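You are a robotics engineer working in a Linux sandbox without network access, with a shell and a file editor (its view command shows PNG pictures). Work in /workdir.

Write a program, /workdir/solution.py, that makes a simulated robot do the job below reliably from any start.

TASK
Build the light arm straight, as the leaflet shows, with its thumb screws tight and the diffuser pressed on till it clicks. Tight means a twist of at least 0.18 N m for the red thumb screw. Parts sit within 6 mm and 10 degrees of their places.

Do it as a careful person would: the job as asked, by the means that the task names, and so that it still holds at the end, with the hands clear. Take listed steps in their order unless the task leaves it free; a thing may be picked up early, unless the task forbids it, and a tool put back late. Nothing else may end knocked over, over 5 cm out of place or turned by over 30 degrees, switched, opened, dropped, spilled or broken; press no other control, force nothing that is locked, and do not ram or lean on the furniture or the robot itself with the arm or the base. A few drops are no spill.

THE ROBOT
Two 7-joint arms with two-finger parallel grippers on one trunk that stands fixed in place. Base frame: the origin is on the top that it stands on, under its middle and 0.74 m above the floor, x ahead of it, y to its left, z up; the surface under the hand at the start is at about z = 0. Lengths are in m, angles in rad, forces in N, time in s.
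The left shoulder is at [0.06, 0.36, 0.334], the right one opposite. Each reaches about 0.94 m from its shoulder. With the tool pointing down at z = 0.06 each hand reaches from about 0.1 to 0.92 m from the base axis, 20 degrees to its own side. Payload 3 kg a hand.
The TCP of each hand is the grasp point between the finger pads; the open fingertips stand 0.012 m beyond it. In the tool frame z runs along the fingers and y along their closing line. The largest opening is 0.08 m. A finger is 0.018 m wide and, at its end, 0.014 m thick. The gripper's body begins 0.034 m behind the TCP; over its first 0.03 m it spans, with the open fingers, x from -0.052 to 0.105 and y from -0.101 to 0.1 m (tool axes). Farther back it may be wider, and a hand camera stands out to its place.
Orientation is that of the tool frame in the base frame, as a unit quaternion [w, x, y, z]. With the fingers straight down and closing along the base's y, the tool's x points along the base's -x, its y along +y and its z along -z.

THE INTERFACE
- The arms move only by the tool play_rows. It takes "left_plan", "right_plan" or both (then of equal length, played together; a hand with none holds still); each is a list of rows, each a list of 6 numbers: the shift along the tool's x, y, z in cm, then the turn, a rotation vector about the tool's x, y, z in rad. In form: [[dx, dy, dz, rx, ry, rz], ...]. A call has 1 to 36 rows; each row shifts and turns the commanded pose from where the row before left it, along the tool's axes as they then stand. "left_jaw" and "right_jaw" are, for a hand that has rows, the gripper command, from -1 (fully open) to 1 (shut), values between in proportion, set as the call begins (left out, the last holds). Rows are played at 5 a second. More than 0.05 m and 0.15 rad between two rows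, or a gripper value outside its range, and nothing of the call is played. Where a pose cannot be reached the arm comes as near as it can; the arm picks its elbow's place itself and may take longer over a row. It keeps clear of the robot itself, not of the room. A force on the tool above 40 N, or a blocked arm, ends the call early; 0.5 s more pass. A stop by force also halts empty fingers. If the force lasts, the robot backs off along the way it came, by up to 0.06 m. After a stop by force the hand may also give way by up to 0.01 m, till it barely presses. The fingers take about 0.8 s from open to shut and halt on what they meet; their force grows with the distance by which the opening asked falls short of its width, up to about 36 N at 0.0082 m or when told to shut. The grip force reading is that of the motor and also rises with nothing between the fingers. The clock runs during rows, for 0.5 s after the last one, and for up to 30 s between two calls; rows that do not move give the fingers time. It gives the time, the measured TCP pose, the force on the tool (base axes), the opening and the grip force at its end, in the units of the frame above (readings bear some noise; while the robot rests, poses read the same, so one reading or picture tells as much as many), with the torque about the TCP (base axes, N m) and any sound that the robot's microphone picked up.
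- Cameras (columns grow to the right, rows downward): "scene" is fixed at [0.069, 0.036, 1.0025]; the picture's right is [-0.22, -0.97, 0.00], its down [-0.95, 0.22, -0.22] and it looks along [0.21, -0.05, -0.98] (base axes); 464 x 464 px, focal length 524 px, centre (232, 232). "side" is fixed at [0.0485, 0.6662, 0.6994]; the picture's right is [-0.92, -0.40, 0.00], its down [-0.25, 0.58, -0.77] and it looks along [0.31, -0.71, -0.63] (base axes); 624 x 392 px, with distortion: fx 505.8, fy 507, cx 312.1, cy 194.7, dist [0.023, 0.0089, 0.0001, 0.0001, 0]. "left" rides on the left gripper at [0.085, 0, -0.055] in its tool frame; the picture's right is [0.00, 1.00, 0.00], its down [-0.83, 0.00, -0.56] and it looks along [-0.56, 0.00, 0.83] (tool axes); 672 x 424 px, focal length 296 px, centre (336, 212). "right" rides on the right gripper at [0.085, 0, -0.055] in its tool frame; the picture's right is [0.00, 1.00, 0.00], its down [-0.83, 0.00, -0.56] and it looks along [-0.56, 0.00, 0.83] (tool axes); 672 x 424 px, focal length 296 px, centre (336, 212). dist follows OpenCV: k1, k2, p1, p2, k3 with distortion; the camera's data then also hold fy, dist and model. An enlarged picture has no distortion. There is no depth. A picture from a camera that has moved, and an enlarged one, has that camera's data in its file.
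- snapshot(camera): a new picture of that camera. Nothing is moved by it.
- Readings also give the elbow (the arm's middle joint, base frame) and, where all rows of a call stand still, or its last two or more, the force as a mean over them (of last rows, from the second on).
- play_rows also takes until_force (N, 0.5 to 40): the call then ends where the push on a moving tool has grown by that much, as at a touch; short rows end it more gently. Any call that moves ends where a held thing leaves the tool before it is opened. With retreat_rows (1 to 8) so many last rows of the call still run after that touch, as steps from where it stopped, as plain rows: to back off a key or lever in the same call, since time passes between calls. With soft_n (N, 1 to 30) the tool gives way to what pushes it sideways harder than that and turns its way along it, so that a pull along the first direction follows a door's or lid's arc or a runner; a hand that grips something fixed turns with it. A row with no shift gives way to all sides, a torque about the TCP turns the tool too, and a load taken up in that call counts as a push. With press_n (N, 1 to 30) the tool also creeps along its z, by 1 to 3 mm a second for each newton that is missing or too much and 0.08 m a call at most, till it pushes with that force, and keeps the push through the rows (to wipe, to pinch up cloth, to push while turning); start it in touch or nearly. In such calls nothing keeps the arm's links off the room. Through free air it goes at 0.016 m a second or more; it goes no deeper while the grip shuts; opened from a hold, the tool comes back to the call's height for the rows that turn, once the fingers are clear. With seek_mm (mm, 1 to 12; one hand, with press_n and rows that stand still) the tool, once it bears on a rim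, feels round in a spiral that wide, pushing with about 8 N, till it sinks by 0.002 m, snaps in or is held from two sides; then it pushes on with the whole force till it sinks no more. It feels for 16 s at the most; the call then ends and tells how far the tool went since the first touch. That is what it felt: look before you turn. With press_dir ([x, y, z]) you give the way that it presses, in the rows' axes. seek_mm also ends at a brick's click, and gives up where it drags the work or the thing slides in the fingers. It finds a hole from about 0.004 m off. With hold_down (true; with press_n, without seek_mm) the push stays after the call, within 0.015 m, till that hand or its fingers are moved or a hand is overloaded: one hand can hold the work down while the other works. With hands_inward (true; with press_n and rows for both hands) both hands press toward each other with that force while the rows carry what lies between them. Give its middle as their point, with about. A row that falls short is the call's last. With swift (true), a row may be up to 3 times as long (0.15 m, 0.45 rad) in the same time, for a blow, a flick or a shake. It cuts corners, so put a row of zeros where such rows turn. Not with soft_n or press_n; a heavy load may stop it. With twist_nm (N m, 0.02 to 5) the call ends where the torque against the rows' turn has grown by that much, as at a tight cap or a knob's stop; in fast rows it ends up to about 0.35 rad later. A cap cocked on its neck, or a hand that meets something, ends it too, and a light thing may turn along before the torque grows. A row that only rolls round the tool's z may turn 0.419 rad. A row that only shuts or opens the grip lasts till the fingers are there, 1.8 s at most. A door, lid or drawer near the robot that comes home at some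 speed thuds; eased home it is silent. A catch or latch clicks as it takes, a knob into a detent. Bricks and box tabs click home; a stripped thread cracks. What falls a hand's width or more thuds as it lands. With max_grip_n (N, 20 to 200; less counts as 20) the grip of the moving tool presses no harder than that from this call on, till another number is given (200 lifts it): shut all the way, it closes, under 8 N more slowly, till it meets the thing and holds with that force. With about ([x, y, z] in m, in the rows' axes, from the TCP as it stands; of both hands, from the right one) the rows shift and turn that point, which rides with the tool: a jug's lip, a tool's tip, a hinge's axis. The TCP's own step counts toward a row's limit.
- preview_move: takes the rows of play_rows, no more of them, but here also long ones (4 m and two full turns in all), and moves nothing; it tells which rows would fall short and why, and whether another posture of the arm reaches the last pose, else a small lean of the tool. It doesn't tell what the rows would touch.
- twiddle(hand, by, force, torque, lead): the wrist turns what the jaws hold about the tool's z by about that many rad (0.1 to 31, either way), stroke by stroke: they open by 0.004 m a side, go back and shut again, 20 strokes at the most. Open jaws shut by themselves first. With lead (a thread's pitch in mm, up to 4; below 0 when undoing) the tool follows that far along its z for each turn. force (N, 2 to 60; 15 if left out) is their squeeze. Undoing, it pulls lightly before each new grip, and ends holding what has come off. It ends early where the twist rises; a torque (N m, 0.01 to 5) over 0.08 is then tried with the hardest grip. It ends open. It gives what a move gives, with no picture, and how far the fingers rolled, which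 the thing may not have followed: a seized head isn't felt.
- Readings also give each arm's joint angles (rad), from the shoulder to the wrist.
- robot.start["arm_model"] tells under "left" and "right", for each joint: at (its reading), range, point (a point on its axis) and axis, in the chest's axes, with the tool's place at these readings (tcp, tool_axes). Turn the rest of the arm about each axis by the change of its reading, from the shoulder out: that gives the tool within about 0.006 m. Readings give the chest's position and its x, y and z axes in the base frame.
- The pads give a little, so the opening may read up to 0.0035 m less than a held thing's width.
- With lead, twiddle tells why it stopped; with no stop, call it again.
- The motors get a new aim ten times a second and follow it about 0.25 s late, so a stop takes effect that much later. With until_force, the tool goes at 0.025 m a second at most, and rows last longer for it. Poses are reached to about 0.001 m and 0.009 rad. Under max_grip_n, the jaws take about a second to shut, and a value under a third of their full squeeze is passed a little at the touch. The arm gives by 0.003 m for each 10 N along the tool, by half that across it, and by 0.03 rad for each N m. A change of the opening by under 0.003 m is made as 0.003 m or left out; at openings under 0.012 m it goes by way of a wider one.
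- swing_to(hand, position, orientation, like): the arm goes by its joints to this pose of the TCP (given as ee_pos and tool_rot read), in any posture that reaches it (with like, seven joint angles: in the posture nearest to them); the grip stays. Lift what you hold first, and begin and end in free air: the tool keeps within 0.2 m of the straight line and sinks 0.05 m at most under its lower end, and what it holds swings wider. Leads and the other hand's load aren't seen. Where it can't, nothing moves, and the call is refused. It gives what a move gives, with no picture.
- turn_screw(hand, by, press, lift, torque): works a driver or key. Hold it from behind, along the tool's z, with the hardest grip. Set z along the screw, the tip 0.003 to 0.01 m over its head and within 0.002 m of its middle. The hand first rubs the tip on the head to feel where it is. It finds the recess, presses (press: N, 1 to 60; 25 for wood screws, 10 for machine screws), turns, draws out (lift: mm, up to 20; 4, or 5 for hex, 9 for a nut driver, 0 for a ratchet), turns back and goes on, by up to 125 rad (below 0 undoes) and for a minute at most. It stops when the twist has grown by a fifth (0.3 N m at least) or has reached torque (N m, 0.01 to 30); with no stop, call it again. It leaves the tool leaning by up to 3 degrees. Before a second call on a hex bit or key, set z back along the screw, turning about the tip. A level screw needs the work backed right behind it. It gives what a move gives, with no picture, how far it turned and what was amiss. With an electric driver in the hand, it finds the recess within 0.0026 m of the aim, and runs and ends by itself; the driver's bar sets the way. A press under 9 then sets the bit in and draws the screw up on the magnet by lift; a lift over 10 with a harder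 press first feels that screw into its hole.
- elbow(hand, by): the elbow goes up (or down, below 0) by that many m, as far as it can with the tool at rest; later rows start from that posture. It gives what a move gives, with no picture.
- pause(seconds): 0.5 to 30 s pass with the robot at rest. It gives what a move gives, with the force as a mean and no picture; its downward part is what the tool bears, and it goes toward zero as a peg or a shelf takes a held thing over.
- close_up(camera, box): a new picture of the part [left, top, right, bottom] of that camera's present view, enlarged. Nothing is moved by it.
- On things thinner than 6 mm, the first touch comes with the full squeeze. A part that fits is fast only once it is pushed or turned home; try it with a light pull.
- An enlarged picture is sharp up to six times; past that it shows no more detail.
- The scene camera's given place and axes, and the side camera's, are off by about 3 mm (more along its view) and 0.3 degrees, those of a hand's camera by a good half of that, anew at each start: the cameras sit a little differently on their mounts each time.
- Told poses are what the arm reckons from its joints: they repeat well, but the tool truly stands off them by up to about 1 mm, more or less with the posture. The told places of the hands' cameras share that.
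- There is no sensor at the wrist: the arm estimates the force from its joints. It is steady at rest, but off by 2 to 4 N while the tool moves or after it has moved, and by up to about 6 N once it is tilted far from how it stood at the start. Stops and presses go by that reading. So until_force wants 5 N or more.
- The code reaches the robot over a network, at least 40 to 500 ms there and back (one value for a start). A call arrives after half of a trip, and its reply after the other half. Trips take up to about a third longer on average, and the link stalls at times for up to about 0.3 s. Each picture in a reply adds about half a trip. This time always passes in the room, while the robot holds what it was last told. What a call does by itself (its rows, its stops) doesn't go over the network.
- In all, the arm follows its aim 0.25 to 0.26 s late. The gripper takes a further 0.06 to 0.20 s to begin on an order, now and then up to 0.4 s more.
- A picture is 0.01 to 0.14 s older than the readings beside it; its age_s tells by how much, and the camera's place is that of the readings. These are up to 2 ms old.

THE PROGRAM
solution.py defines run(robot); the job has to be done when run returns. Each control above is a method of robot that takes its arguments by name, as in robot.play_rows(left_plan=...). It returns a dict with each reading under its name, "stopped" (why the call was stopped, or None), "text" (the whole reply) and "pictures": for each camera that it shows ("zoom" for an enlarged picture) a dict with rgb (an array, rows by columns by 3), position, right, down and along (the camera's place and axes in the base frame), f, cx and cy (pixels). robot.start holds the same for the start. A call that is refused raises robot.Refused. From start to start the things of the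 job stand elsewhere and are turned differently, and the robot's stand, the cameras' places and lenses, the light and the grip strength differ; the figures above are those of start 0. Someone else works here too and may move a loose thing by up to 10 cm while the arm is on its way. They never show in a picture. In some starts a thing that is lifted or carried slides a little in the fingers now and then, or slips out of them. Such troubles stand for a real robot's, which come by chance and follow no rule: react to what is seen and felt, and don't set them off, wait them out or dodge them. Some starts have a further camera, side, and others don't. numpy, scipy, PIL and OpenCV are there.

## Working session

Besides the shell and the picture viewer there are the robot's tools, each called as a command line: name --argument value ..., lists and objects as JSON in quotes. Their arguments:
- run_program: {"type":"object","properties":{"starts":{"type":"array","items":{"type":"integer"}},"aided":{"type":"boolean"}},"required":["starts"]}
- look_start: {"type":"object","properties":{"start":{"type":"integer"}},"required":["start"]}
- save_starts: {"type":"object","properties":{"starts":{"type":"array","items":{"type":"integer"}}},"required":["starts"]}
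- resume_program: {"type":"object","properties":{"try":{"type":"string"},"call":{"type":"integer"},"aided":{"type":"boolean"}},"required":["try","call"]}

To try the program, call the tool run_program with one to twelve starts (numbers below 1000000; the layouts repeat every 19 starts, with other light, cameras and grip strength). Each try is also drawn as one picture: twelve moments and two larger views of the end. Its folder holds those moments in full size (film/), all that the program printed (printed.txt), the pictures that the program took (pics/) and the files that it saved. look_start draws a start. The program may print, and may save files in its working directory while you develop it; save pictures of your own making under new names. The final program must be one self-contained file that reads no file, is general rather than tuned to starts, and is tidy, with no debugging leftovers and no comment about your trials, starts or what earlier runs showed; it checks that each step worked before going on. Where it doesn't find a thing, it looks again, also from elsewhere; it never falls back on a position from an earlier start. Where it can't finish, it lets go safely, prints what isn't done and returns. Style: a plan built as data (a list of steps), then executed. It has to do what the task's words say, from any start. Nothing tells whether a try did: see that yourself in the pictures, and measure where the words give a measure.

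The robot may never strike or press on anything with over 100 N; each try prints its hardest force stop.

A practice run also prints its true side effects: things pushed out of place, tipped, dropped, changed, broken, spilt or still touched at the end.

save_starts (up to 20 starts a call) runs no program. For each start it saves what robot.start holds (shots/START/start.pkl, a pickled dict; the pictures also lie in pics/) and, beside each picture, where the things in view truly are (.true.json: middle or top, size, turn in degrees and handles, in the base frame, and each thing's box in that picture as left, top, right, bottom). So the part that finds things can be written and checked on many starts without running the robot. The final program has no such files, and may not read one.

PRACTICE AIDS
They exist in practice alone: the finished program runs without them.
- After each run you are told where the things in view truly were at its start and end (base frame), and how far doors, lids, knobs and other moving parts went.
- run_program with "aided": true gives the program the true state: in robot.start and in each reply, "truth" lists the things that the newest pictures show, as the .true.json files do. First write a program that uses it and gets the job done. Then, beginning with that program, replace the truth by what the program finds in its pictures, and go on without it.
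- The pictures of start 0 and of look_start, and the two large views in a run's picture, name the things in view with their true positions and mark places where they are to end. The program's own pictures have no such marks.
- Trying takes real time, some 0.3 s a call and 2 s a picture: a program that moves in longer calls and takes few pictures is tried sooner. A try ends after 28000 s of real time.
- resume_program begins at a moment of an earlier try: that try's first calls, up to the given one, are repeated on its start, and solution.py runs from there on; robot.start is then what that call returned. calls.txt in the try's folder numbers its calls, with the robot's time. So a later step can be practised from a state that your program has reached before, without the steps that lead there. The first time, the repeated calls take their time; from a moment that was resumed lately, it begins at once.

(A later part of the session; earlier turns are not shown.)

```bash
cd /workdir; cat fake.py; cat src/vision.py
```

```text
"""Crude stand-in for the robot, to find crashes and planner gaps offline."""
import sys,os,json,glob,time
os.makedirs('/workdir/tmp/fk%s'%sys.argv[1],exist_ok=True); 
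src=''.join(open(f'/workdir/src/{f}.py').read() for f in ('head','kin','shapes','vision','world','arms','eyes','grasps','job','debug'))
os.chdir('/workdir/tmp/fk%s'%sys.argv[1]); open('s.py','w').write(src); exec(compile(src,os.path.abspath('s.py'),'exec'))
cv2.setNumThreads(1)
S=int(sys.argv[1]); rng=np.random.default_rng(S+int(os.environ.get('SEED',0))); SLIP=float(os.environ.get('SLIP',0)); MOVE=float(os.environ.get('MOVE',0))
KINDS={k.name:k for k in (BLUE,GOLD,LAMP,SCREW,DIFFUSER,GRIP)}
COL=dict(red=(170,30,25),blue=(25,70,150),gold=(190,150,30),dark=(35,35,38),white=(200,200,195),grey=(140,142,138)); COL[None]=(120,120,120)
class Fake:
    class Refused(Exception): pass
    def __init__(s):
        tr={}
        for f in glob.glob(f'/workdir/shots/{S%19}/pics/*.true.json'):
            for t in json.load(open(f))['things']: tr[(t['name'],tuple(t['centre']))]=t
        tr=list(tr.values()); g=[t for t in tr if t['name']=='hand grip'][0]; l=[t for t in tr if 'leaflet' in t['name']][0]
        w=s.w=World(); w.set_board(pose([g['centre'][0],g['centre'][1]-0.0525,0.008])@turn(z=-np.pi/2)); w.built=[Thing(GRIP,w.board.T)]
        w.leaflet=Thing(LEAFLET,pose([*l['centre'][:2],0])@turn(z=np.radians(l['yaw']+90))@pose([-0.0965,0,0]))
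        for t in tr:
            K=KINDS.get(t['name'])
            if K not in COUNT: continue
            p=np.array(t['centre']); p[2]=w.ground(p); yaw=np.radians(t['yaw'])
            if K is SCREW:
                if t['tilt']==0: T=min((w.board.T@h for h in HOLDER_SEATS),key=lambda T:np.linalg.norm(T[:2,3]-p[:2]))
                else: T=K.lying(K.ups[2 if t['tilt']>170 else 1 if t['tilt']<80 else 0],yaw+np.pi*rng.integers(2),p)
            else: T=K.lying(UP,yaw,p)
            P=apply(T,K.points); T=moved(T,-UP*min(0,(P[:,2]-w.ground(P)).min()))
            w.loose.append(Thing(K,T))
        s.q={'left':np.array([0.098,-0.487,0.016,2.506,0.01,1.122,0.11]),'right':np.array([0.248,0.281,0.075,1.829,-0.023,1.033,0.333])}
        s.T={h:tool_at(h,s.q[h]) for h in HANDS}; s.o=dict.fromkeys(HANDS,0.08); s.held={}; s.t=0; s.start=s.reply(); s.said=set()
    def reply(s,stopped=None):
        r=dict(stopped=stopped,text='',time_s=s.t)
        for h in HANDS:
            x,y,z,w=Rotation.from_matrix(s.T[h][:3,:3]).as_quat()
            r.update({h+'_ee_pos':s.T[h][:3,3].tolist(),h+'_tool_rot':[w,x,y,z],h+'_joint angles':s.q[h].tolist(),h+'_gripper_width':s.o[h],h+'_gripper_force':0,h+'_contact_force':[0,0,0]})
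        return r
    def warn(s,m):
        if m[:30] not in s.said: print('!!! FAKE',m,'t=%.0f'%s.t)
        s.said.add(m[:30])
    def set(s,h,T,like=None):
        Q=postures(h,T); like=s.q[h] if like is None else like
        if not len(Q): s.warn('unreachable'); return
        s.q[h]=Q[np.linalg.norm(Q-like,axis=1).argmin()]; s.T[h]=T
        if h in s.held: s.held[h][0].T=T@s.held[h][1]
        mine=s.held.get(h,[None])[0]
        for t in s.w.things():
            if t is not mine and np.linalg.norm(t.middle-T[:3,3])<0.25 and hand_distance(T,s.o[h],t.points)<0: s.warn(f'{h} hits {t.kind.name} {hand_distance(T,s.o[h],t.points)*1000:.1f}')
        P=hand_points(T,s.o[h])
        if s.w.leaflet.distance(P).min()<0: s.warn(f'{h} hits leaflet')
        if (P[:,2]-s.w.ground(P)).min()<0: s.warn(f'{h} hits ground')
        if hand_distance(s.T[OTHER[h]],s.o[OTHER[h]],P)<0: s.warn('hands collide')
    def pause(s,seconds): s.t+=seconds; return s.reply()
    def preview_move(s,**k): return dict(text='every row is in reach')
    def drop(s,t,spread=0.0):
        P=t.points; K=t.kind
        if K is SCREW and t.T[2,2]>0.95 and abs(t.T[2,3]-0.0585)<0.002: return
        if K is DIFFUSER and any(o.kind is LAMP and np.linalg.norm(o.T[:3,3]+0.014*UP-t.T[:3,3])<0.003 for o in s.w.loose): return
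        low=(P[:,2]-s.w.ground(P)).min()
        if low<0.002 and max(t.T[2,:3]@u for u in K.ups)>0.99 or K is SCREW and low<0.002 and abs(t.T[2,2])<0.4: t.T=moved(t.T,-low*UP); return
        for _ in range(200):
            p=t.middle+rng.normal(0,0.03,3); p[2]=s.w.ground(p); T=K.lying(K.ups[rng.integers(len(K.ups))],rng.uniform(0,7),p); n=Thing(K,T)
            if all(o is t or n.distance(o.points).min()>0.002 for o in s.w.things()) and abs(s.w.inside_board(p))>K.radius and s.w.leaflet.distance(n.points).min()>0.002: break
        t.T=T; print('--- FAKE: fell',K.name,desc(T))
    def swing_to(s,hand,position,orientation,like):
        w,x,y,z=orientation; T=pose(position,Rotation.from_quat([x,y,z,w]).as_matrix()); q0=s.q[hand]; s.t+=3
        for q in np.linspace(q0,like,6)[1:-1]: s.set(hand,tool_at(hand,q),q)
        if hand in s.held and rng.random()<SLIP:
            t=s.held.pop(hand)[0]; s.o[hand]=0; s.drop(t); return s.reply('the held thing left the tool')
        s.set(hand,T,np.array(like))
        if hand not in s.held and rng.random()<MOVE:
            t=min(s.w.loose,key=lambda t:np.linalg.norm(t.middle-T[:3,3]))
            if abs(apply(inv(s.w.board.T),t.middle)[1])>0.004 and all(t is not v[0] for v in s.held.values()): t.T=moved(t.T,0.01*UP); s.drop(t)
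        return s.reply()
    def play_rows(s,until_force=None,max_grip_n=None,**k):
        h='left' if 'left_plan' in k else 'right'; s.t+=0.5+0.2*len(k[h+'_plan'])
        assert len(k[h+'_plan'])<=36 and all(np.linalg.norm(r[:3])<=5 and np.linalg.norm(r[3:])<=0.15 for r in k[h+'_plan'])
        if h+'_jaw' in k:
            o=(1-k[h+'_jaw'])*0.04
            if o>s.o[h] and h in s.held:
                t=s.held.pop(h)[0]
                if not any(v[0] is t for v in s.held.values()): s.drop(t)
            elif o<s.o[h]:
                for t in s.w.loose:
                    P=apply(inv(s.T[h]),t.points); P=P[(np.abs(P-[0,0,0.003])<[0.009,s.o[h]/2,0.009]).all(1)]
                    if len(P)>3 and np.ptp(P[:,1])>o:
                        o=np.ptp(P[:,1]); 
                        if t.kind is SCREW and o<0.02 and o>0.0122:
                            ax=inv(s.T[h])[:3,:3]@t.T[:3,2]; c=apply(t.T,[0,0,-0.006]); t.T=pose(c,rot(s.T[h][:3,:3]@np.cross(ax,[0,np.sign(ax[1]),0])))@pose(-c)@t.T; o=0.012
                            P=apply(inv(s.T[h]),c[None])
                        t.T=moved(t.T,-s.T[h][:3,1]*(P[:,1].max()+P[:,1].min())/2); s.held[h]=(t,inv(s.T[h])@t.T)
            s.o[h]=o
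        for r in k[h+'_plan']:
            if not any(r): continue
            n=4 if until_force else 1; T0=s.T[h]
            for i in range(1,n+1):
                T=T0@pose(np.array(r[:3])/100*i/n,rot(np.array(r[3:])*i/n))
                if until_force and T[2,3]<s.T[h][2,3]-1e-4:
                    if h in s.held and len(s.held)==1:
                        t,H=s.held[h]; z=(T@H)[2,3]
                        if t.kind is SCREW and (T@H)[2,2]>0.95 and z<0.0583 or t.kind is DIFFUSER and z<0.0218 and abs(apply(inv(s.w.board.T),t.middle)[1])<0.004: return s.reply('force')
                    elif s.o[h]==0 and T[2,3]<0.0503: return s.reply('force')
                s.set(h,T)
        return s.reply()
    def twiddle(s,hand,by,torque,lead):
        t=min((t for t in s.w.loose if t.kind is SCREW),key=lambda t:np.linalg.norm(t.T[:3,3]-s.T[hand][:3,3])); s.t+=60
        d=min(0.0024,t.T[2,3]-0.0535); t.T=moved(t.T,-d*UP); s.o[hand]=0.0385; s.set(hand,moved(s.T[hand],-d*UP))
        return s.reply('the twist at the wrist rose to the torque asked for' if d<0.0024 else None)
    def shot(s,camera,box=None):
        if camera=='scene': C=frame([0.069,0.036,1.0025],[0.21,-0.05,-0.98],[-0.22,-0.97,0]); W,H,f=464,464,524
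        else: C=s.T[camera]@frame([0.085,0,-0.055],[-0.5625,0,0.8268],[0,1,0]); W,H,f=672,424,296
        cx,cy=W/2,H/2
        if box: k=W/(box[2]-box[0]); cx,cy,f=(cx-box[0])*k,(cy-box[1])*k,f*k
        pic=dict(position=C[:3,3],right=C[:3,0],down=C[:3,1],along=C[:3,2],f=f*2,cx=cx*2,cy=cy*2,rgb=np.zeros((2*H,2*W,3),np.uint8)); v=View(pic,C,1); im=pic['rgb']; im[:]=(95,120,138)
        def draw(P,c):
            d=v.local(P)[:,2]
            if d.max()<0.02: return
            if d.min()<0.02:
                a,b=P[d>=0.02],P[d<0.02]; da,db=d[d>=0.02][:,None,None],d[d<0.02][None,:,None]
                P=np.vstack([a,(a[:,None]+(b[None]-a[:,None])*(da-0.02)/(da-db)).reshape(-1,3)])
            fill(im,v.project(P),c)
        draw(apply(s.w.board.T,BOARD.corners),COL['grey']); draw(apply(s.w.leaflet.T,LEAFLET.corners),(175,172,165))
        items=[]
        for t in s.w.things():
            for col,ps in t.kind.layers.items():
                for p in ps: P=apply(t.T,p.corners); items.append((np.linalg.norm(t.middle-v.eye)+(0 if t.kind is not SCREW else -0.01),np.linalg.norm(P.mean(0)-v.eye),P,COL[col]))
        for h in HANDS:
            hs=hand_solids(s.T[h],s.o[h])
            for p,T in link_solids(h,s.q[h])*(h!=camera)+hs[:4 if h==camera else None]:
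                P=apply(T,p.corners); items.append((np.linalg.norm(P.mean(0)-v.eye)-0.004,0,P,(190,195,195)))
            for p in pads(s.o[h]).layers['dark']: P=apply(s.T[h],p.corners); items.append((np.linalg.norm(P.mean(0)-v.eye)-0.03*(h==camera and h not in s.held),0,P,COL['dark']))
        for _,_,P,c in sorted(items,key=lambda i:(-i[0],-i[1])): draw(P,c)
        pic.update(rgb=cv2.resize(im,(W,H),interpolation=cv2.INTER_AREA),f=f,cx=cx,cy=cy); return pic
    def snapshot(s,camera): return dict(pictures={camera:s.shot(camera)})
    def close_up(s,camera,box): return dict(pictures={'zoom':s.shot(camera,box)})
r=Fake(); t0=time.time(); run(r)
print('layout',S,'sim %.0f s, cpu %.0f s, %d views'%(r.t,time.time()-t0,_N['view']))
for t in r.w.loose: print('  ',t.kind.name,desc(inv(r.w.board.T)@t.T))


# ---------------------------------------------------------------- seeing
def likeness(colour, rgb):
    """How much these white-balanced pixels look like the colour: above 0 where they do."""
    r, g, b = np.moveaxis(np.log(rgb + 0.07), -1, 0)
    if colour == "red":
        return np.minimum(r - g, r - b) - 0.5
    if colour == "gold":
        return np.minimum(g - b - 0.45, r - g + 0.1)
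    if colour == "blue":
        return b - r - 0.65
    if colour == "grey":
        return 2 * (r - b + 0.13)
    return (r + g + b) / (3 if colour == "white" else -3)


def camera_pose(picture):
    return frame(picture["position"], picture["along"], picture["right"])


class View:
    """A picture, with the pose of its camera and the colour that grey has in it."""

    def __init__(self, picture, camera, grey):
        self.picture, self.grey, self.shape = picture, grey, picture["rgb"].shape[:2]
        self.camera, self.eye = camera, camera[:3, 3]
        self.f, self.centre = picture["f"], np.array([picture["cx"], picture["cy"]]) - 0.5

    @cached_property
    def rgb(self):
        return cv2.GaussianBlur(self.picture["rgb"].astype(np.float32), (0, 0), 0.6) / np.float32(self.grey)

    def local(self, P):
        return (P - self.eye) @ self.camera[:3, :3]

    def project(self, P):
        d = self.local(P)
        return self.centre + self.f * d[..., :2] / np.maximum(d[..., 2:], 0.004)

    def pixel(self, P):
        """The size of a pixel at P."""
        return self.local(P)[..., 2] / self.f

    def shows(self, uv, border=0):
        return ((uv >= border) & (uv <= np.array(self.shape[::-1]) - 1 - border)).all(-1)

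    def on_level(self, uv, z):
        """The points at height z that these pixels show."""
        d = (np.asarray(uv, float) - self.centre) / self.f
        ray = np.concatenate([d, np.ones_like(d[..., :1])], -1) @ self.camera[:3, :3].T
        return self.eye + ray * ((z - self.eye[2]) / np.minimum(ray[..., 2:], -1e-3))

    def sample(self, image, uv):
        return cv2.remap(image, uv.astype(np.float32), None, cv2.INTER_LINEAR, borderMode=cv2.BORDER_REPLICATE)

    def mask(self, solids, grow=0):
        mask = np.zeros(self.shape, np.uint8)
        for piece, T in solids:
            P = apply(T, piece.corners)
            if self.local(P)[:, 2].max() > 0.004:
                fill(mask, self.project(P))
        return cv2.dilate(mask, np.ones((2 * grow + 1,) * 2, np.uint8)).astype(bool)


def fill(mask, uv, value=1):
    corners = cv2.convexHull(np.clip(uv, -2e4, 2e4).astype(np.float32))
    cv2.fillConvexPoly(mask, np.round(corners * 16).astype(np.int32), value, shift=4)


def outline(view, pieces, T, spacing):
    """Points along the outline that these pieces have in the view, and its outward normals there."""
    mask, points, normals = np.zeros(view.shape, np.uint8), [], []
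    for piece in pieces:
        P = apply(T, piece.corners)
        uv = view.project(P)
        fill(mask, uv)
        ring = cv2.convexHull(uv.astype(np.float32), returnPoints=False)[:, 0]
        after = np.roll(ring, -1)
        edge = uv[after] - uv[ring]
        length = np.linalg.norm(edge, axis=1) + 1e-9
        run = np.cumsum(length)
        steps = np.arange(spacing / 2, run[-1], spacing)
        i = np.searchsorted(run, steps)
        points.append(P[after[i]] + (P[ring[i]] - P[after[i]]) * ((run[i] - steps) / length[i])[:, None])
        normals.append(edge[i, ::-1] * [1, -1] / length[i, None])
    P, normal = np.vstack(points), np.vstack(normals)
    outside = view.project(P) + 1.8 * normal
    keep = view.shows(outside, 5)
    u, v = np.round(outside[keep]).astype(int).T
    keep[keep] = mask[v, u] == 0
    return P[keep], normal[keep]


def hidden(view, P, solids, margin):
    """Which of the points lie behind, or within a margin of being behind, one of the (piece, pose) pairs."""
    result = np.zeros(len(P), bool)
    for piece, T in solids:
        back = inv(T)
        result |= piece.hides(apply(back, view.eye), apply(back, P), margin)
    return result


def edge_offsets(view, colour, uv, normal, reach):
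    """How far out along each normal the colour ends, in pixels, and how clear that edge is."""
    s = np.arange(-reach - 4, reach + 5)
    line = uv[:, None] + s[:, None] * normal[:, None]
    beside = normal[:, None, ::-1] * [1.2, -1.2]
    rgb = sum(view.sample(view.rgb, line + k * beside) for k in (-1, 0, 1)) / 3
    like = likeness(colour, rgb)
    if colour == "white":
        step = np.log(rgb[:, 2:-6] + 0.07) - np.log(rgb[:, 6:-2] + 0.07)
        strength = np.minimum(np.maximum(step.max(-1), -0.6 * step.min(-1)), 0.25) / 0.25
    elif colour == "dark":
        strength = np.minimum(like[:, 2:-6] - like[:, 6:-2], 0.7) / 0.7 * (like[:, 2:-6] > 0.2)
    else:
        like = np.clip(like, -0.3, 0.3)
        strength = (like[:, 2:-6] - like[:, 6:-2]) / 0.6
    best = np.argmax(strength * (1 - 0.5 * (s[4:-4] / (reach + 1)) ** 2), axis=1)
    rows, near = np.arange(len(uv))[:, None], best[:, None] + np.arange(1, 6)
    change = ((rgb[:, 2:] - rgb[:, :-2]) ** 2).sum(-1)[rows, near] ** 2 + 1e-12
    return (change * s[near + 1]).sum(1) / change.sum(1), strength[rows[:, 0], best]


def outline_errors(view, kind, T, hiders, reach):
    """The visible outline of a thing at T, and how far from it the picture has its edges."""
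    pixel = view.pixel(apply(T, kind.middle))
    spacing = max(2.0, kind.radius / pixel / 40)
    found, beneath = [], [(piece, T) for piece in kind.layers.get(None, ())]
    for colour, pieces in kind.layers.items():
        if colour is not None:
            P, normal = outline(view, pieces, T, spacing)
            seen = ~(hidden(view, P, hiders, 0.7 * MM + pixel) | hidden(view, P, beneath, -0.2 * MM))
            P, normal = P[seen], normal[seen]
            if len(P):
                found.append((P, normal, *edge_offsets(view, colour, view.project(P), normal, reach)))
            beneath += [(piece, T) for piece in pieces]
    return [np.concatenate(column) for column in zip(*found)]


def in_the_way(view, kind, T, solids):
    """Those of the (piece, pose) pairs that could hide some of a thing near T."""
    middle = apply(T, kind.middle)
    return [(piece, at) for piece, at in solids if piece.hides(
        apply(inv(at), view.eye), apply(inv(at), middle[None]), kind.radius + 8 * MM)[0]]


def fit(view, kind, guess, hiders, reach, shift, tilt, axes=np.eye(3)):
    """The pose near the guess whose outline lies on the picture's edges, and the share of it that does.

    Shift and tilt tell how far from the guess it is expected along and about the axes.
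    """
    hiders = in_the_way(view, kind, guess, hiders)
    T, blur, pixel = guess, 0.0, view.pixel(apply(guess, kind.middle))
    if pixel <= 0:
        return guess, 0.0
    basis = block_diag(axes, axes, 1)
    trust = basis / np.array([*shift, *tilt, 0.4 * pixel]) ** 2 @ basis.T
    for share in (1, 1, 0.7, 0.5, 0.35, 0.25, 0.15, 0.1, 0, 0):
        pixels = max(3, int(share * reach / pixel))
        errors = outline_errors(view, kind, T, hiders, pixels)
        if not errors or len(errors[0]) < 20:
            return guess, 0.0
        P, normal, offset, strength = errors
        d, middle = view.local(P), apply(T, kind.middle)
        way = np.column_stack([normal, -(normal * d[:, :2]).sum(1) / d[:, 2]]) @ view.camera[:3, :3].T
        J = np.column_stack([way, np.cross(P - middle, way), np.ones(len(P))])
        error = offset * view.pixel(P) - blur
        off = np.array([*(middle - apply(guess, kind.middle)), *rotvec(T[:3, :3] @ guess[:3, :3].T), blur])
        step, scale = np.zeros(7), pixels * pixel / 3
        for _ in range(3):
            weight = np.clip(strength, 0, 0.6) / (1 + ((error - J @ step) / scale) ** 2) ** 2
            weight *= 60 / len(P) / (0.5 * scale + 0.03 * MM) ** 2
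            step = np.linalg.solve(J.T @ (weight[:, None] * J) + trust, J.T @ (weight * error) - trust @ off)
        T = pose(middle + step[:3], rot(step[3:6])) @ pose(-middle) @ T
        blur += step[6]
    return T, np.mean((strength > 0.15) * np.exp(-((error - J @ step) / (0.15 * MM + 0.8 * pixel)) ** 2))


def best_fit(view, kind, guesses, *terms):
    """The best of the fits from several guesses. A screw is also tried with its lobes turned on."""
    spins = np.arange(3) * np.pi / 12 if kind is SCREW else (0,)
    return max((fit(view, kind, T @ turn(z=spin), *terms) for T in guesses for spin in spins), key=lambda pair: pair[1])


def find_plate(view, size, xs, yaws):
    """The pose of a grey rectangle on the blue table whose middle has its x in this range."""
    cell, best = 2 * MM, (-np.inf, None)
    grid = np.stack(np.meshgrid(np.arange(-0.1, 0.9, cell), np.arange(-0.6, 0.6, cell), [0], indexing="ij"), -1)[:, :, 0]
    for yaw in yaws:
        P = apply(turn(z=yaw), grid)
        uv = view.project(P)
        top = view.sample(likeness("grey", view.rgb), uv)
        top = np.clip(top - np.median(top[100:300, 150:450]), -0.4, 0.4) * view.shows(uv)
        inner, edge, outer = (cv2.boxFilter(top, -1, tuple(int(side / cell) + grow for side in size[::-1]),
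                                            normalize=False) for grow in (-10, 0, 10))
        contrast = np.where((P[..., 0] > xs[0]) & (P[..., 0] < xs[1]), 2 * edge - inner - outer, -np.inf)
        if contrast.max() > best[0]:
            best = contrast.max(), pose(P.reshape(-1, 3)[contrast.argmax()]) @ turn(z=yaw)
    return best[1]


def relative_light(view, known, on_board):
    """The logarithm of each pixel's brightness over that of the ground around it."""
    light = np.log(view.rgb.mean(-1) + 0.07)
    for ground in (known & on_board, known & ~on_board):
        if ground.any():
            light[ground] -= np.median(light[ground])
    light[~known] = 0
    scale = min(1.0, 4 * MM ** -1 * view.pixel(view.on_level(view.centre, 0)) / 16)
    small = cv2.resize(light, None, fx=scale, fy=scale, interpolation=cv2.INTER_AREA)
    around = cv2.medianBlur(np.clip(small * 128 + 128, 0, 255).astype(np.uint8), 27)
    return light - cv2.resize(around / np.float32(128) - 1, light.shape[::-1])


def evidence(view, known, on_board):
    """For each colour, a picture that runs from -1 (surely not) over 0 (can't tell) to 1 (surely so)."""
    maps = {colour: likeness(colour, view.rgb) / 0.2 for colour in ("red", "gold", "blue")}
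    plain = -np.max(list(maps.values()), axis=0)
    light = relative_light(view, known, on_board)
    maps["dark"] = np.minimum((-light - 0.45) / 0.2, plain)
    maps["white"] = np.minimum((light - 0.06) / 0.08, likeness("grey", view.rgb) / 0.2 + 0.5)
    return {colour: (np.clip(image, -1, 1) * known).astype(np.float32) for colour, image in maps.items()}


def stencils(view, kind, T, origin, scale, size):
    """Where each colour of a thing at T shows, in a square patch of the view."""
    patch, beneath = np.zeros((size, size), np.uint8), []
    for number, (colour, pieces) in enumerate(kind.layers.items(), 1):
        for piece in pieces if colour else ():
            P = apply(T, piece.corners)
            if not hidden(view, P.mean(0)[None], beneath, -0.2 * MM)[0]:
                fill(patch, (view.project(P) - origin) * scale, number)
        beneath += [(piece, T) for piece in pieces]
    return {colour: np.float32(patch == number) for number, colour in enumerate(kind.layers, 1) if colour}


def match(view, maps, kind, T, slack):
    """Slides a thing at T on its level to where the evidence for it is greatest: that sum, its share, the pose."""
    middle = apply(T, kind.middle)
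    scale = min(1.0, view.pixel(middle) / MM)
    half, extra = (int(length / view.pixel(middle) * scale) + 2 for length in (1.2 * kind.radius, slack))
    uv = view.project(middle)
    warp = np.column_stack([np.eye(2) * scale, half + extra - uv * scale])
    total = area = 0
    for colour, stencil in stencils(view, kind, T, uv - half / scale, scale, 2 * half + 1).items():
        patch = cv2.warpAffine(maps[colour], warp, (2 * (half + extra) + 1,) * 2)
        total, area = total + cv2.matchTemplate(patch, stencil, cv2.TM_CCORR), area + stencil.sum()
    row, column = np.unravel_index(total.argmax(), total.shape)
    there = view.on_level(uv + (np.array([column, row]) - extra) / scale, middle[2])
    return total.max() * (view.pixel(middle) / scale) ** 2, total.max() / max(area, 1), moved(T, there - middle)


def spots(view, maps, kind, most):
    """Pixels round which there is much of a kind's colours, the likeliest first."""
    image = np.max([maps[colour] for colour in kind.layers if colour], axis=0).clip(0, 1)
    width = kind.radius / view.pixel(view.on_level(view.centre, 0))
    image = cv2.blur(image, (int(width) | 1,) * 2)
    found = []
    while len(found) < most and image.max() > 0.12:
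        found.append(np.array(np.unravel_index(image.argmax(), image.shape)[::-1]))
        cv2.circle(image, found[-1].tolist(), int(1.2 * width), 0, -1)
    return found
```

```bash
cd /workdir; (for l in 8 11 16 17 18; do OMP_NUM_THREADS=1 timeout 600 python3 fake.py $l > tmp/fk$l.out 2>&1; done) > /dev/null 2>&1 &
sleep 1; echo started
```

```text
started
```

run_program --starts '[0,1,15,8]'

```text
start 0: the program ran to its end; ended at 1781 s after 930 calls; force stops 0; side effects: none; picture: runs/014_start0/film.png
truly, at the start (base frame, m): long blue arm middle [0.274, 0.22, 0.017], turned -30.0 degrees; short gold arm middle [0.283, -0.009, 0.017], turned 68.0 degrees; video lamp middle [0.238, 0.126, 0.018], turned 36.0 degrees; red thumb screw middle [0.42, 0.087, 0.021], turned 48.0 degrees; red thumb screw middle [0.509, -0.037, 0.013], turned -15.0 degrees; red thumb screw middle [0.263, -0.123, 0.021], turned -157.0 degrees; white diffuser middle [0.301, -0.199, 0.016], turned -71.0 degrees; light arm leaflet middle [0.628, 0.018, 0.133], turned -90.0 degrees; screw holder middle [0.433, -0.05, 0.019], turned -90.0 degrees; hand grip middle [0.365, 0.146, 0.019], turned -90.0 degrees
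truly, at the end (base frame, m): long blue arm middle [0.365, 0.053, 0.017], turned -90.0 degrees; short gold arm middle [0.365, -0.013, 0.017], turned -91.0 degrees; video lamp middle [0.364, -0.067, 0.018], turned -91.0 degrees; red thumb screw middle [0.366, 0.093, 0.031], turned -119.0 degrees; red thumb screw middle [0.364, -0.039, 0.031], turned 63.0 degrees; red thumb screw middle [0.365, 0.013, 0.031], turned 112.0 degrees; white diffuser middle [0.364, -0.08, 0.03], turned -39.0 degrees; hand grip middle [0.366, 0.145, 0.019], turned -90.0 degrees
Done: find the board and the hand grip
Done: slide the long blue arm into the grip
Trying to stand the first thumb screw in its joint: the left arm finds no way there
Done: stand the first thumb screw in its joint
Trying to tighten the first thumb screw: the long blue arm is not in its place
Trying to tighten the first thumb screw: the long blue arm is not in its place
Done: tighten the first thumb screw
Done: slide the short gold arm into the blue one
Done: stand the second thumb screw in its joint
Done: tighten the second thumb screw
Done: slide the lamp into the gold arm
Trying to stand the third thumb screw in its joint: the video lamp has shifted in its joint
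Done: slide the lamp into the gold arm
Trying to stand the third thumb screw in its joint: the red thumb screw does not go into the joint
Trying to stand the third thumb screw in its joint: the red thumb screw does not go into the joint
Trying to stand the third thumb screw in its joint: the red thumb screw does not go into the joint
Trying to stand the third thumb screw in its joint: the video lamp has shifted in its joint
Done: slide the lamp into the gold arm
Done: stand the third thumb screw in its joint
Done: tighten the third thumb screw
Done: set the diffuser on the lamp
Done: press the diffuser on till it clicks

start 1: the program ran to its end; ended at 1488 s after 629 calls; force stops 0; side effects: none; picture: runs/014_start1/film.png
truly, at the start (base frame, m): long blue arm middle [0.265, 0.077, 0.017], turned 138.0 degrees; short gold arm middle [0.283, -0.073, 0.017], turned 160.0 degrees; video lamp middle [0.459, -0.192, 0.018], turned 106.0 degrees; red thumb screw middle [0.455, 0.036, 0.013], turned 83.0 degrees; red thumb screw middle [0.39, -0.049, 0.02], turned -22.0 degrees; red thumb screw middle [0.447, -0.3, 0.009], turned -4.0 degrees; white diffuser middle [0.345, -0.136, 0.016], turned 102.0 degrees; light arm leaflet middle [0.616, 0.059, 0.133], turned -86.0 degrees; hand grip middle [0.365, 0.146, 0.019], turned -90.0 degrees; screw holder middle [0.433, -0.05, 0.019], turned -90.0 degrees; light arm board middle [0.345, 0.03, 0.008], turned -90.0 degrees
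truly, at the end (base frame, m): long blue arm middle [0.365, 0.054, 0.017], turned -90.0 degrees; short gold arm middle [0.364, -0.012, 0.017], turned -90.0 degrees; video lamp middle [0.364, -0.065, 0.018], turned -90.0 degrees; red thumb screw middle [0.365, 0.094, 0.031], turned -139.0 degrees; red thumb screw middle [0.364, 0.014, 0.031], turned 113.0 degrees; red thumb screw middle [0.364, -0.038, 0.031], turned -104.0 degrees; white diffuser middle [0.364, -0.078, 0.03], turned 161.0 degrees; hand grip middle [0.365, 0.146, 0.019], turned -90.0 degrees
Done: find the board and the hand grip
Done: slide the long blue arm into the grip
Trying to stand the first thumb screw in its joint: the right hand did not get hold of the red thumb screw
Trying to stand the first thumb screw in its joint: the red thumb screw is no longer where it was
Trying to stand the first thumb screw in its joint: the red thumb screw is no longer where it was
Trying to stand the first thumb screw in its joint: the red thumb screw is no longer where it was
Done: stand the first thumb screw in its joint
Done: tighten the first thumb screw
Done: slide the short gold arm into the blue one
Done: stand the second thumb screw in its joint
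Trying to tighten the second thumb screw: the short gold arm is not in its place
Trying to tighten the second thumb screw: the short gold arm is not in its place
Done: tighten the second thumb screw
Done: slide the lamp into the gold arm
Done: stand the third thumb screw in its joint
Done: tighten the third thumb screw
Done: set the diffuser on the lamp
Done: press the diffuser on till it clicks

start 15: the program ran to its end; ended at 221 s after 138 calls; force stops 0; side effects: none; picture: runs/014_start15/film.png
truly, at the start (base frame, m): long blue arm middle [0.245, -0.031, 0.017], turned -150.0 degrees; short gold arm middle [0.354, 0.034, 0.017], turned 152.0 degrees; video lamp middle [0.357, -0.057, 0.018], turned 0.0 degrees; red thumb screw middle [0.433, 0.044, 0.036], turned -90.0 degrees; red thumb screw middle [0.408, 0.1, 0.021], turned -124.0 degrees; red thumb screw middle [0.419, -0.189, 0.013], turned -5.0 degrees; white diffuser middle [0.262, 0.102, 0.016], turned 27.0 degrees; light arm leaflet middle [0.59, 0.029, 0.133], turned -89.0 degrees; screw holder middle [0.433, 0.0, 0.019], turned -90.0 degrees; light arm board middle [0.345, 0.08, 0.008], turned -90.0 degrees; hand grip middle [0.365, 0.196, 0.019], turned -90.0 degrees
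truly, at the end (base frame, m): long blue arm middle [0.245, -0.031, 0.017], turned -150.0 degrees; short gold arm middle [0.178, -0.195, 0.009], turned 90.0 degrees; video lamp middle [0.357, -0.057, 0.018], turned 0.0 degrees; red thumb screw middle [0.209, 0.002, 0.023], turned 164.0 degrees; red thumb screw middle [0.269, -0.12, 0.02], turned 90.0 degrees; red thumb screw middle [0.419, -0.189, 0.013], turned -5.0 degrees; white diffuser middle [0.262, 0.102, 0.016], turned 27.0 degrees; hand grip middle [0.365, 0.196, 0.019], turned -90.0 degrees
Done: find the board and the hand grip
Trying to slide the long blue arm into the grip: the right arm finds no way there
Trying to slide the long blue arm into the grip: the right arm finds no way there
Trying to slide the long blue arm into the grip: the right arm finds no way there
Trying to slide the long blue arm into the grip: the right arm finds no way there
Trying to slide the long blue arm into the grip: something lies where the red thumb screw should go
Trying to slide the long blue arm into the grip: the left arm finds no way there
Not done: slide the long blue arm into the grip
Not done: stand the first thumb screw in its joint
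Not done: tighten the first thumb screw
Not done: slide the short gold arm into the blue one
Not done: stand the second thumb screw in its joint
Not done: tighten the second thumb screw
Not done: slide the lamp into the gold arm
Not done: stand the third thumb screw in its joint
Not done: tighten the third thumb screw
Not done: set the diffuser on the lamp
Not done: press the diffuser on till it clicks

start 8: the program ran to its end; ended at 606 s after 349 calls; force stops 0; side effects: none; picture: runs/014_start8/film.png
truly, at the start (base frame, m): long blue arm middle [0.2, 0.198, 0.009], turned -85.0 degrees; short gold arm middle [0.334, -0.068, 0.017], turned 161.0 degrees; video lamp middle [0.2, -0.262, 0.014], turned 26.0 degrees; red thumb screw middle [0.432, -0.011, 0.017], turned -139.0 degrees; red thumb screw middle [0.433, -0.15, 0.036], turned -90.0 degrees; red thumb screw middle [0.382, -0.33, 0.013], turned -1.0 degrees; white diffuser middle [0.265, -0.345, 0.015], turned 6.0 degrees; light arm leaflet middle [0.615, -0.076, 0.133], turned -86.0 degrees; hand grip middle [0.365, 0.046, 0.019], turned -90.0 degrees; screw holder middle [0.433, -0.15, 0.019], turned -90.0 degrees; light arm board middle [0.345, -0.07, 0.008], turned -90.0 degrees
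truly, at the end (base frame, m): long blue arm middle [0.364, -0.047, 0.017], turned -90.0 degrees; short gold arm middle [0.364, -0.112, 0.017], turned -90.0 degrees; video lamp middle [0.2, -0.262, 0.014], turned 27.0 degrees; red thumb screw middle [0.365, -0.007, 0.031], turned 49.0 degrees; red thumb screw middle [0.269, 0.059, 0.031], turned -12.0 degrees; red thumb screw middle [0.382, -0.33, 0.013], turned 0.0 degrees; white diffuser middle [0.265, -0.346, 0.015], turned 6.0 degrees; screw holder middle [0.433, -0.15, 0.019], turned -90.0 degrees; light arm leaflet middle [0.615, -0.076, 0.133], turned -86.0 degrees; green device plug middle [0.449, 0.69, 0.004], turned -90.0 degrees
Done: find the board and the hand grip
Done: slide the long blue arm into the grip
Done: stand the first thumb screw in its joint
Done: tighten the first thumb screw
Done: slide the short gold arm into the blue one
Trying to stand the second thumb screw in its joint: the red thumb screw is no longer where it was
Trying to stand the second thumb screw in its joint: the red thumb screw is no longer where it was
Trying to stand the second thumb screw in its joint: the red thumb screw is no longer where it was
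Trying to stand the second thumb screw in its joint: the red thumb screw is no longer where it was
Trying to stand the second thumb screw in its joint: the red thumb screw is no longer where it was
Trying to stand the second thumb screw in its joint: the red thumb screw is no longer where it was
Not done: stand the second thumb screw in its joint
Not done: tighten the second thumb screw
Not done: slide the lamp into the gold arm
Not done: stand the third thumb screw in its joint
Not done: tighten the third thumb screw
Not done: set the diffuser on the lamp
Not done: press the diffuser on till it clicks
```

View /workdir/runs/014_start0/film.png

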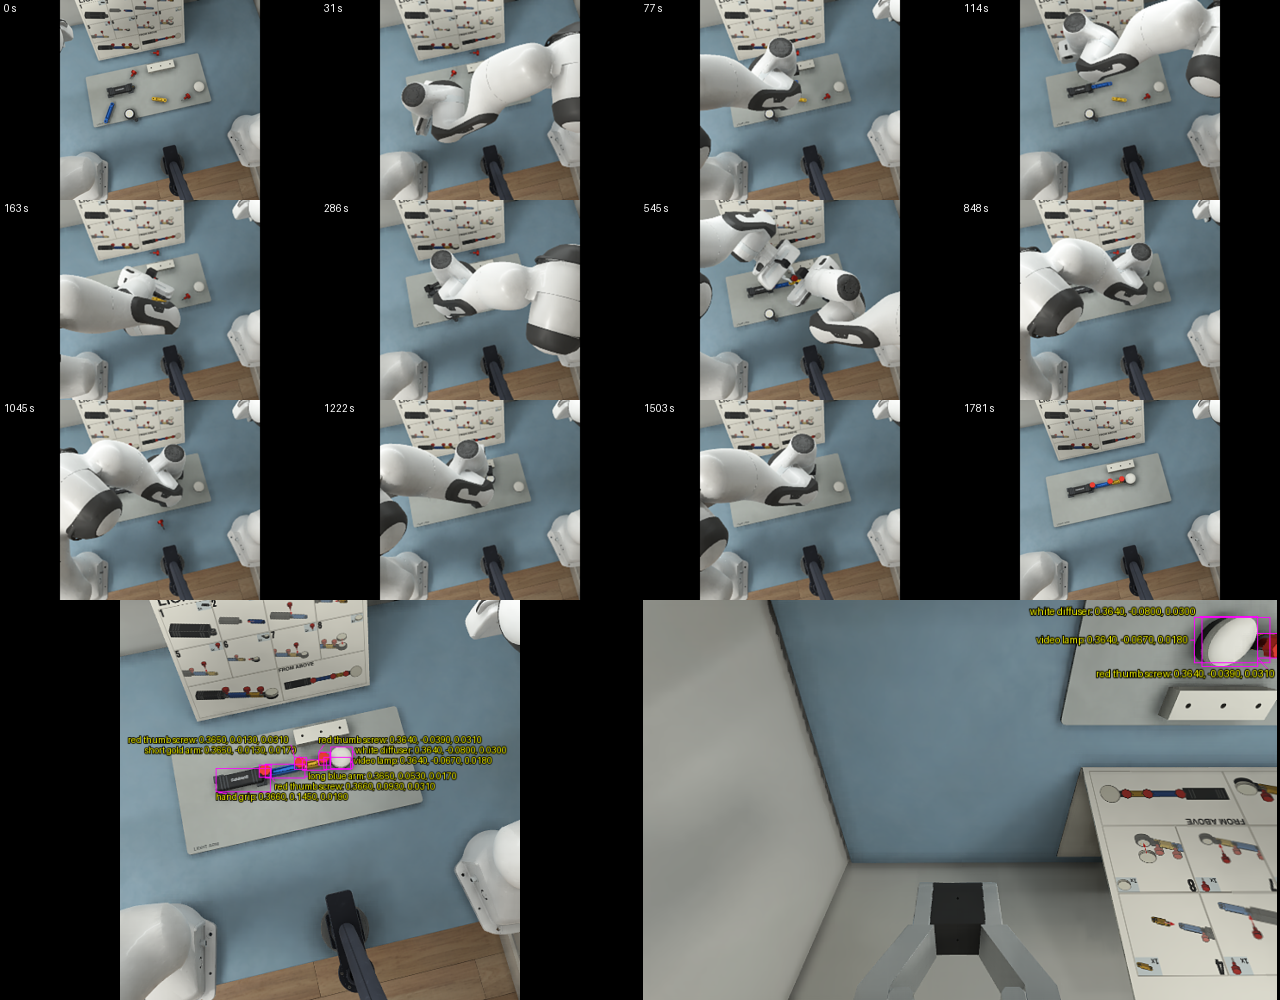

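```bash
cd /workdir; cat lg.sh; for l in 8 11 16 17 18; do echo == $l; grep -v "^Done" tmp/fk$l.out | cut -c1-150; done; ls runs/014_start0 | grep -v pkl; grep -n "=====" runs/014_start0/log.txt
```

```text
#!/bin/bash
# usage: lg.sh run [from] [to]
grep -v "^ *[0-9.]* pause" runs/$1/log.txt | cut -c1-${W:-210} | sed -n "${2:-1},${3:-10000}p"
== 8
Trying to slide the short gold arm into the blue one: something lies where the red thumb screw should go
Trying to slide the short gold arm into the blue one: something lies where the red thumb screw should go
Trying to slide the short gold arm into the blue one: something lies where the red thumb screw should go
Trying to slide the short gold arm into the blue one: something lies where the red thumb screw should go
Trying to slide the short gold arm into the blue one: something lies where the red thumb screw should go
Trying to slide the short gold arm into the blue one: something lies where the red thumb screw should go
Trying to take the hands clear: something lies where the red thumb screw should go
Trying to take the hands clear: something lies where the red thumb screw should go
Trying to take the hands clear: something lies where the red thumb screw should go
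Not done: slide the short gold arm into the blue one
Not done: stand the second thumb screw in its joint
Not done: tighten the second thumb screw
Not done: slide the lamp into the gold arm
Not done: stand the third thumb screw in its joint
Not done: tighten the third thumb screw
Not done: set the diffuser on the lamp
Not done: press the diffuser on till it clicks
layout 8 sim 474 s, cpu 32 s, 62 views
   long blue arm [39.95 -0.01  0.07] yaw -0.00 up [-0.002  0.     1.   ]
   short gold arm [  -6.5  -185.14   -7.96] yaw 90.00 up [-0.001 -0.     1.   ]
   video lamp [ 250.02 -153.77    0.  ] yaw 116.00 up [0. 0. 1.]
   red thumb screw [-0.04 -0.01 45.5 ] yaw 165.05 up [-0.  0.  1.]
   red thumb screw [-66.49 -95.1  105.78] yaw 134.96 up [-0.    -0.001  1.   ]
   red thumb screw [301.    17.39  12.95] yaw 0.00 up [1. 0. 0.]
   white diffuser [ 338.5 -100.     0. ] yaw 96.00 up [0. 0. 1.]
== 11
layout 11 sim 1010 s, cpu 48 s, 111 views
   long blue arm [39.96 -0.    0.07] yaw -0.01 up [-0.002  0.     1.   ]
   short gold arm [105.97  -0.02   0.02] yaw -0.01 up [ 0.001 -0.     1.   ]
   video lamp [171.91  -0.04   0.02] yaw -0.02 up [-0.001 -0.     1.   ]
   red thumb screw [-0.1  -0.02 45.5 ] yaw -165.13 up [-0.  0.  1.]
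   red thumb screw [79.9  0.  45.5] yaw 0.01 up [-0.  0.  1.]
   red thumb screw [132.03  -0.03  45.5 ] yaw 179.93 up [0.001 0.001 1.   ]
   white diffuser [171.9   -0.04  14.4 ] yaw 93.73 up [-0.  0.  1.]
== 16
layout 16 sim 1021 s, cpu 43 s, 111 views
   long blue arm [39.97 -0.02  0.07] yaw -0.02 up [-0.001  0.     1.   ]
   short gold arm [105.81  -0.05   0.04] yaw -0.03 up [-0.001 -0.     1.   ]
   video lamp [171.79  -0.07   0.01] yaw -0.02 up [0. 0. 1.]
   red thumb screw [79.74 -0.04 45.5 ] yaw -165.08 up [-0.  0.  1.]
   red thumb screw [ 0.05  0.02 45.5 ] yaw -0.08 up [0. 0. 1.]
   red thumb screw [131.87  -0.06  45.5 ] yaw 179.90 up [0. 0. 1.]
   white diffuser [171.78  -0.09  14.32] yaw -15.05 up [0.    0.001 1.   ]
== 17
layout 17 sim 976 s, cpu 35 s, 111 views
   long blue arm [39.98  0.    0.07] yaw 0.00 up [-0.002  0.     1.   ]
   short gold arm [105.79  -0.01   0.05] yaw -0.01 up [-0.001 -0.001  1.   ]
   video lamp [171.78  -0.01   0.  ] yaw -0.01 up [-0. -0.  1.]
   red thumb screw [79.73  0.   45.5 ] yaw -180.00 up [-0. -0.  1.]
   red thumb screw [-0.04 -0.   45.5 ] yaw 179.92 up [-0. -0.  1.]
   red thumb screw [131.68   0.04  45.5 ] yaw 164.89 up [-0.     0.001  1.   ]
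   white diffuser [171.75   0.03  14.42] yaw 0.02 up [-0.001  0.001  1.   ]
== 18
layout 18 sim 1051 s, cpu 41 s, 113 views
   long blue arm [39.94 -0.01  0.07] yaw -0.03 up [-0.001  0.001  1.   ]
   short gold arm [105.78  -0.06   0.05] yaw -0.04 up [-0.001 -0.001  1.   ]
   video lamp [171.77  -0.09   0.01] yaw -0.03 up [ 0. -0.  1.]
   red thumb screw [-0.17 -0.01 45.5 ] yaw -0.11 up [0. 0. 1.]
   red thumb screw [79.75 -0.02 45.5 ] yaw 15.02 up [-0. -0.  1.]
   red thumb screw [131.75  -0.06  45.5 ] yaw -0.03 up [-0. -0.  1.]
   white diffuser [171.75  -0.1   14.39] yaw 97.48 up [-0.001  0.001  1.   ]
calls.txt
film
film.png
log.txt
pics
printed.txt
solution.py
19:===== Done: find the board and the hand grip
101:===== Done: slide the long blue arm into the grip
163:===== Trying to stand the first thumb screw in its joint: the left arm finds no way there
206:===== Done: stand the first thumb screw in its joint
214:===== Trying to tighten the first thumb screw: the long blue arm is not in its place
221:===== Trying to tighten the first thumb screw: the long blue arm is not in its place
249:===== Done: tighten the first thumb screw
336:===== Done: slide the short gold arm into the blue one
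420:===== Done: stand the second thumb screw in its joint
448:===== Done: tighten the second thumb screw
546:===== Done: slide the lamp into the gold arm
649:===== Trying to stand the third thumb screw in its joint: the video lamp has shifted in its joint
752:===== Done: slide the lamp into the gold arm
876:===== Trying to stand the third thumb screw in its joint: the red thumb screw does not go into the joint
956:===== Trying to stand the third thumb screw in its joint: the red thumb screw does not go into the joint
1040:===== Trying to stand the third thumb screw in its joint: the red thumb screw does not go into the joint
1059:===== Trying to stand the third thumb screw in its joint: the video lamp has shifted in its joint
1116:===== Done: slide the lamp into the gold arm
1199:===== Done: stand the third thumb screw in its joint
1229:===== Done: tighten the third thumb screw
1271:===== Done: set the diffuser on the lamp
1287:===== Done: press the diffuser on till it clicks
```

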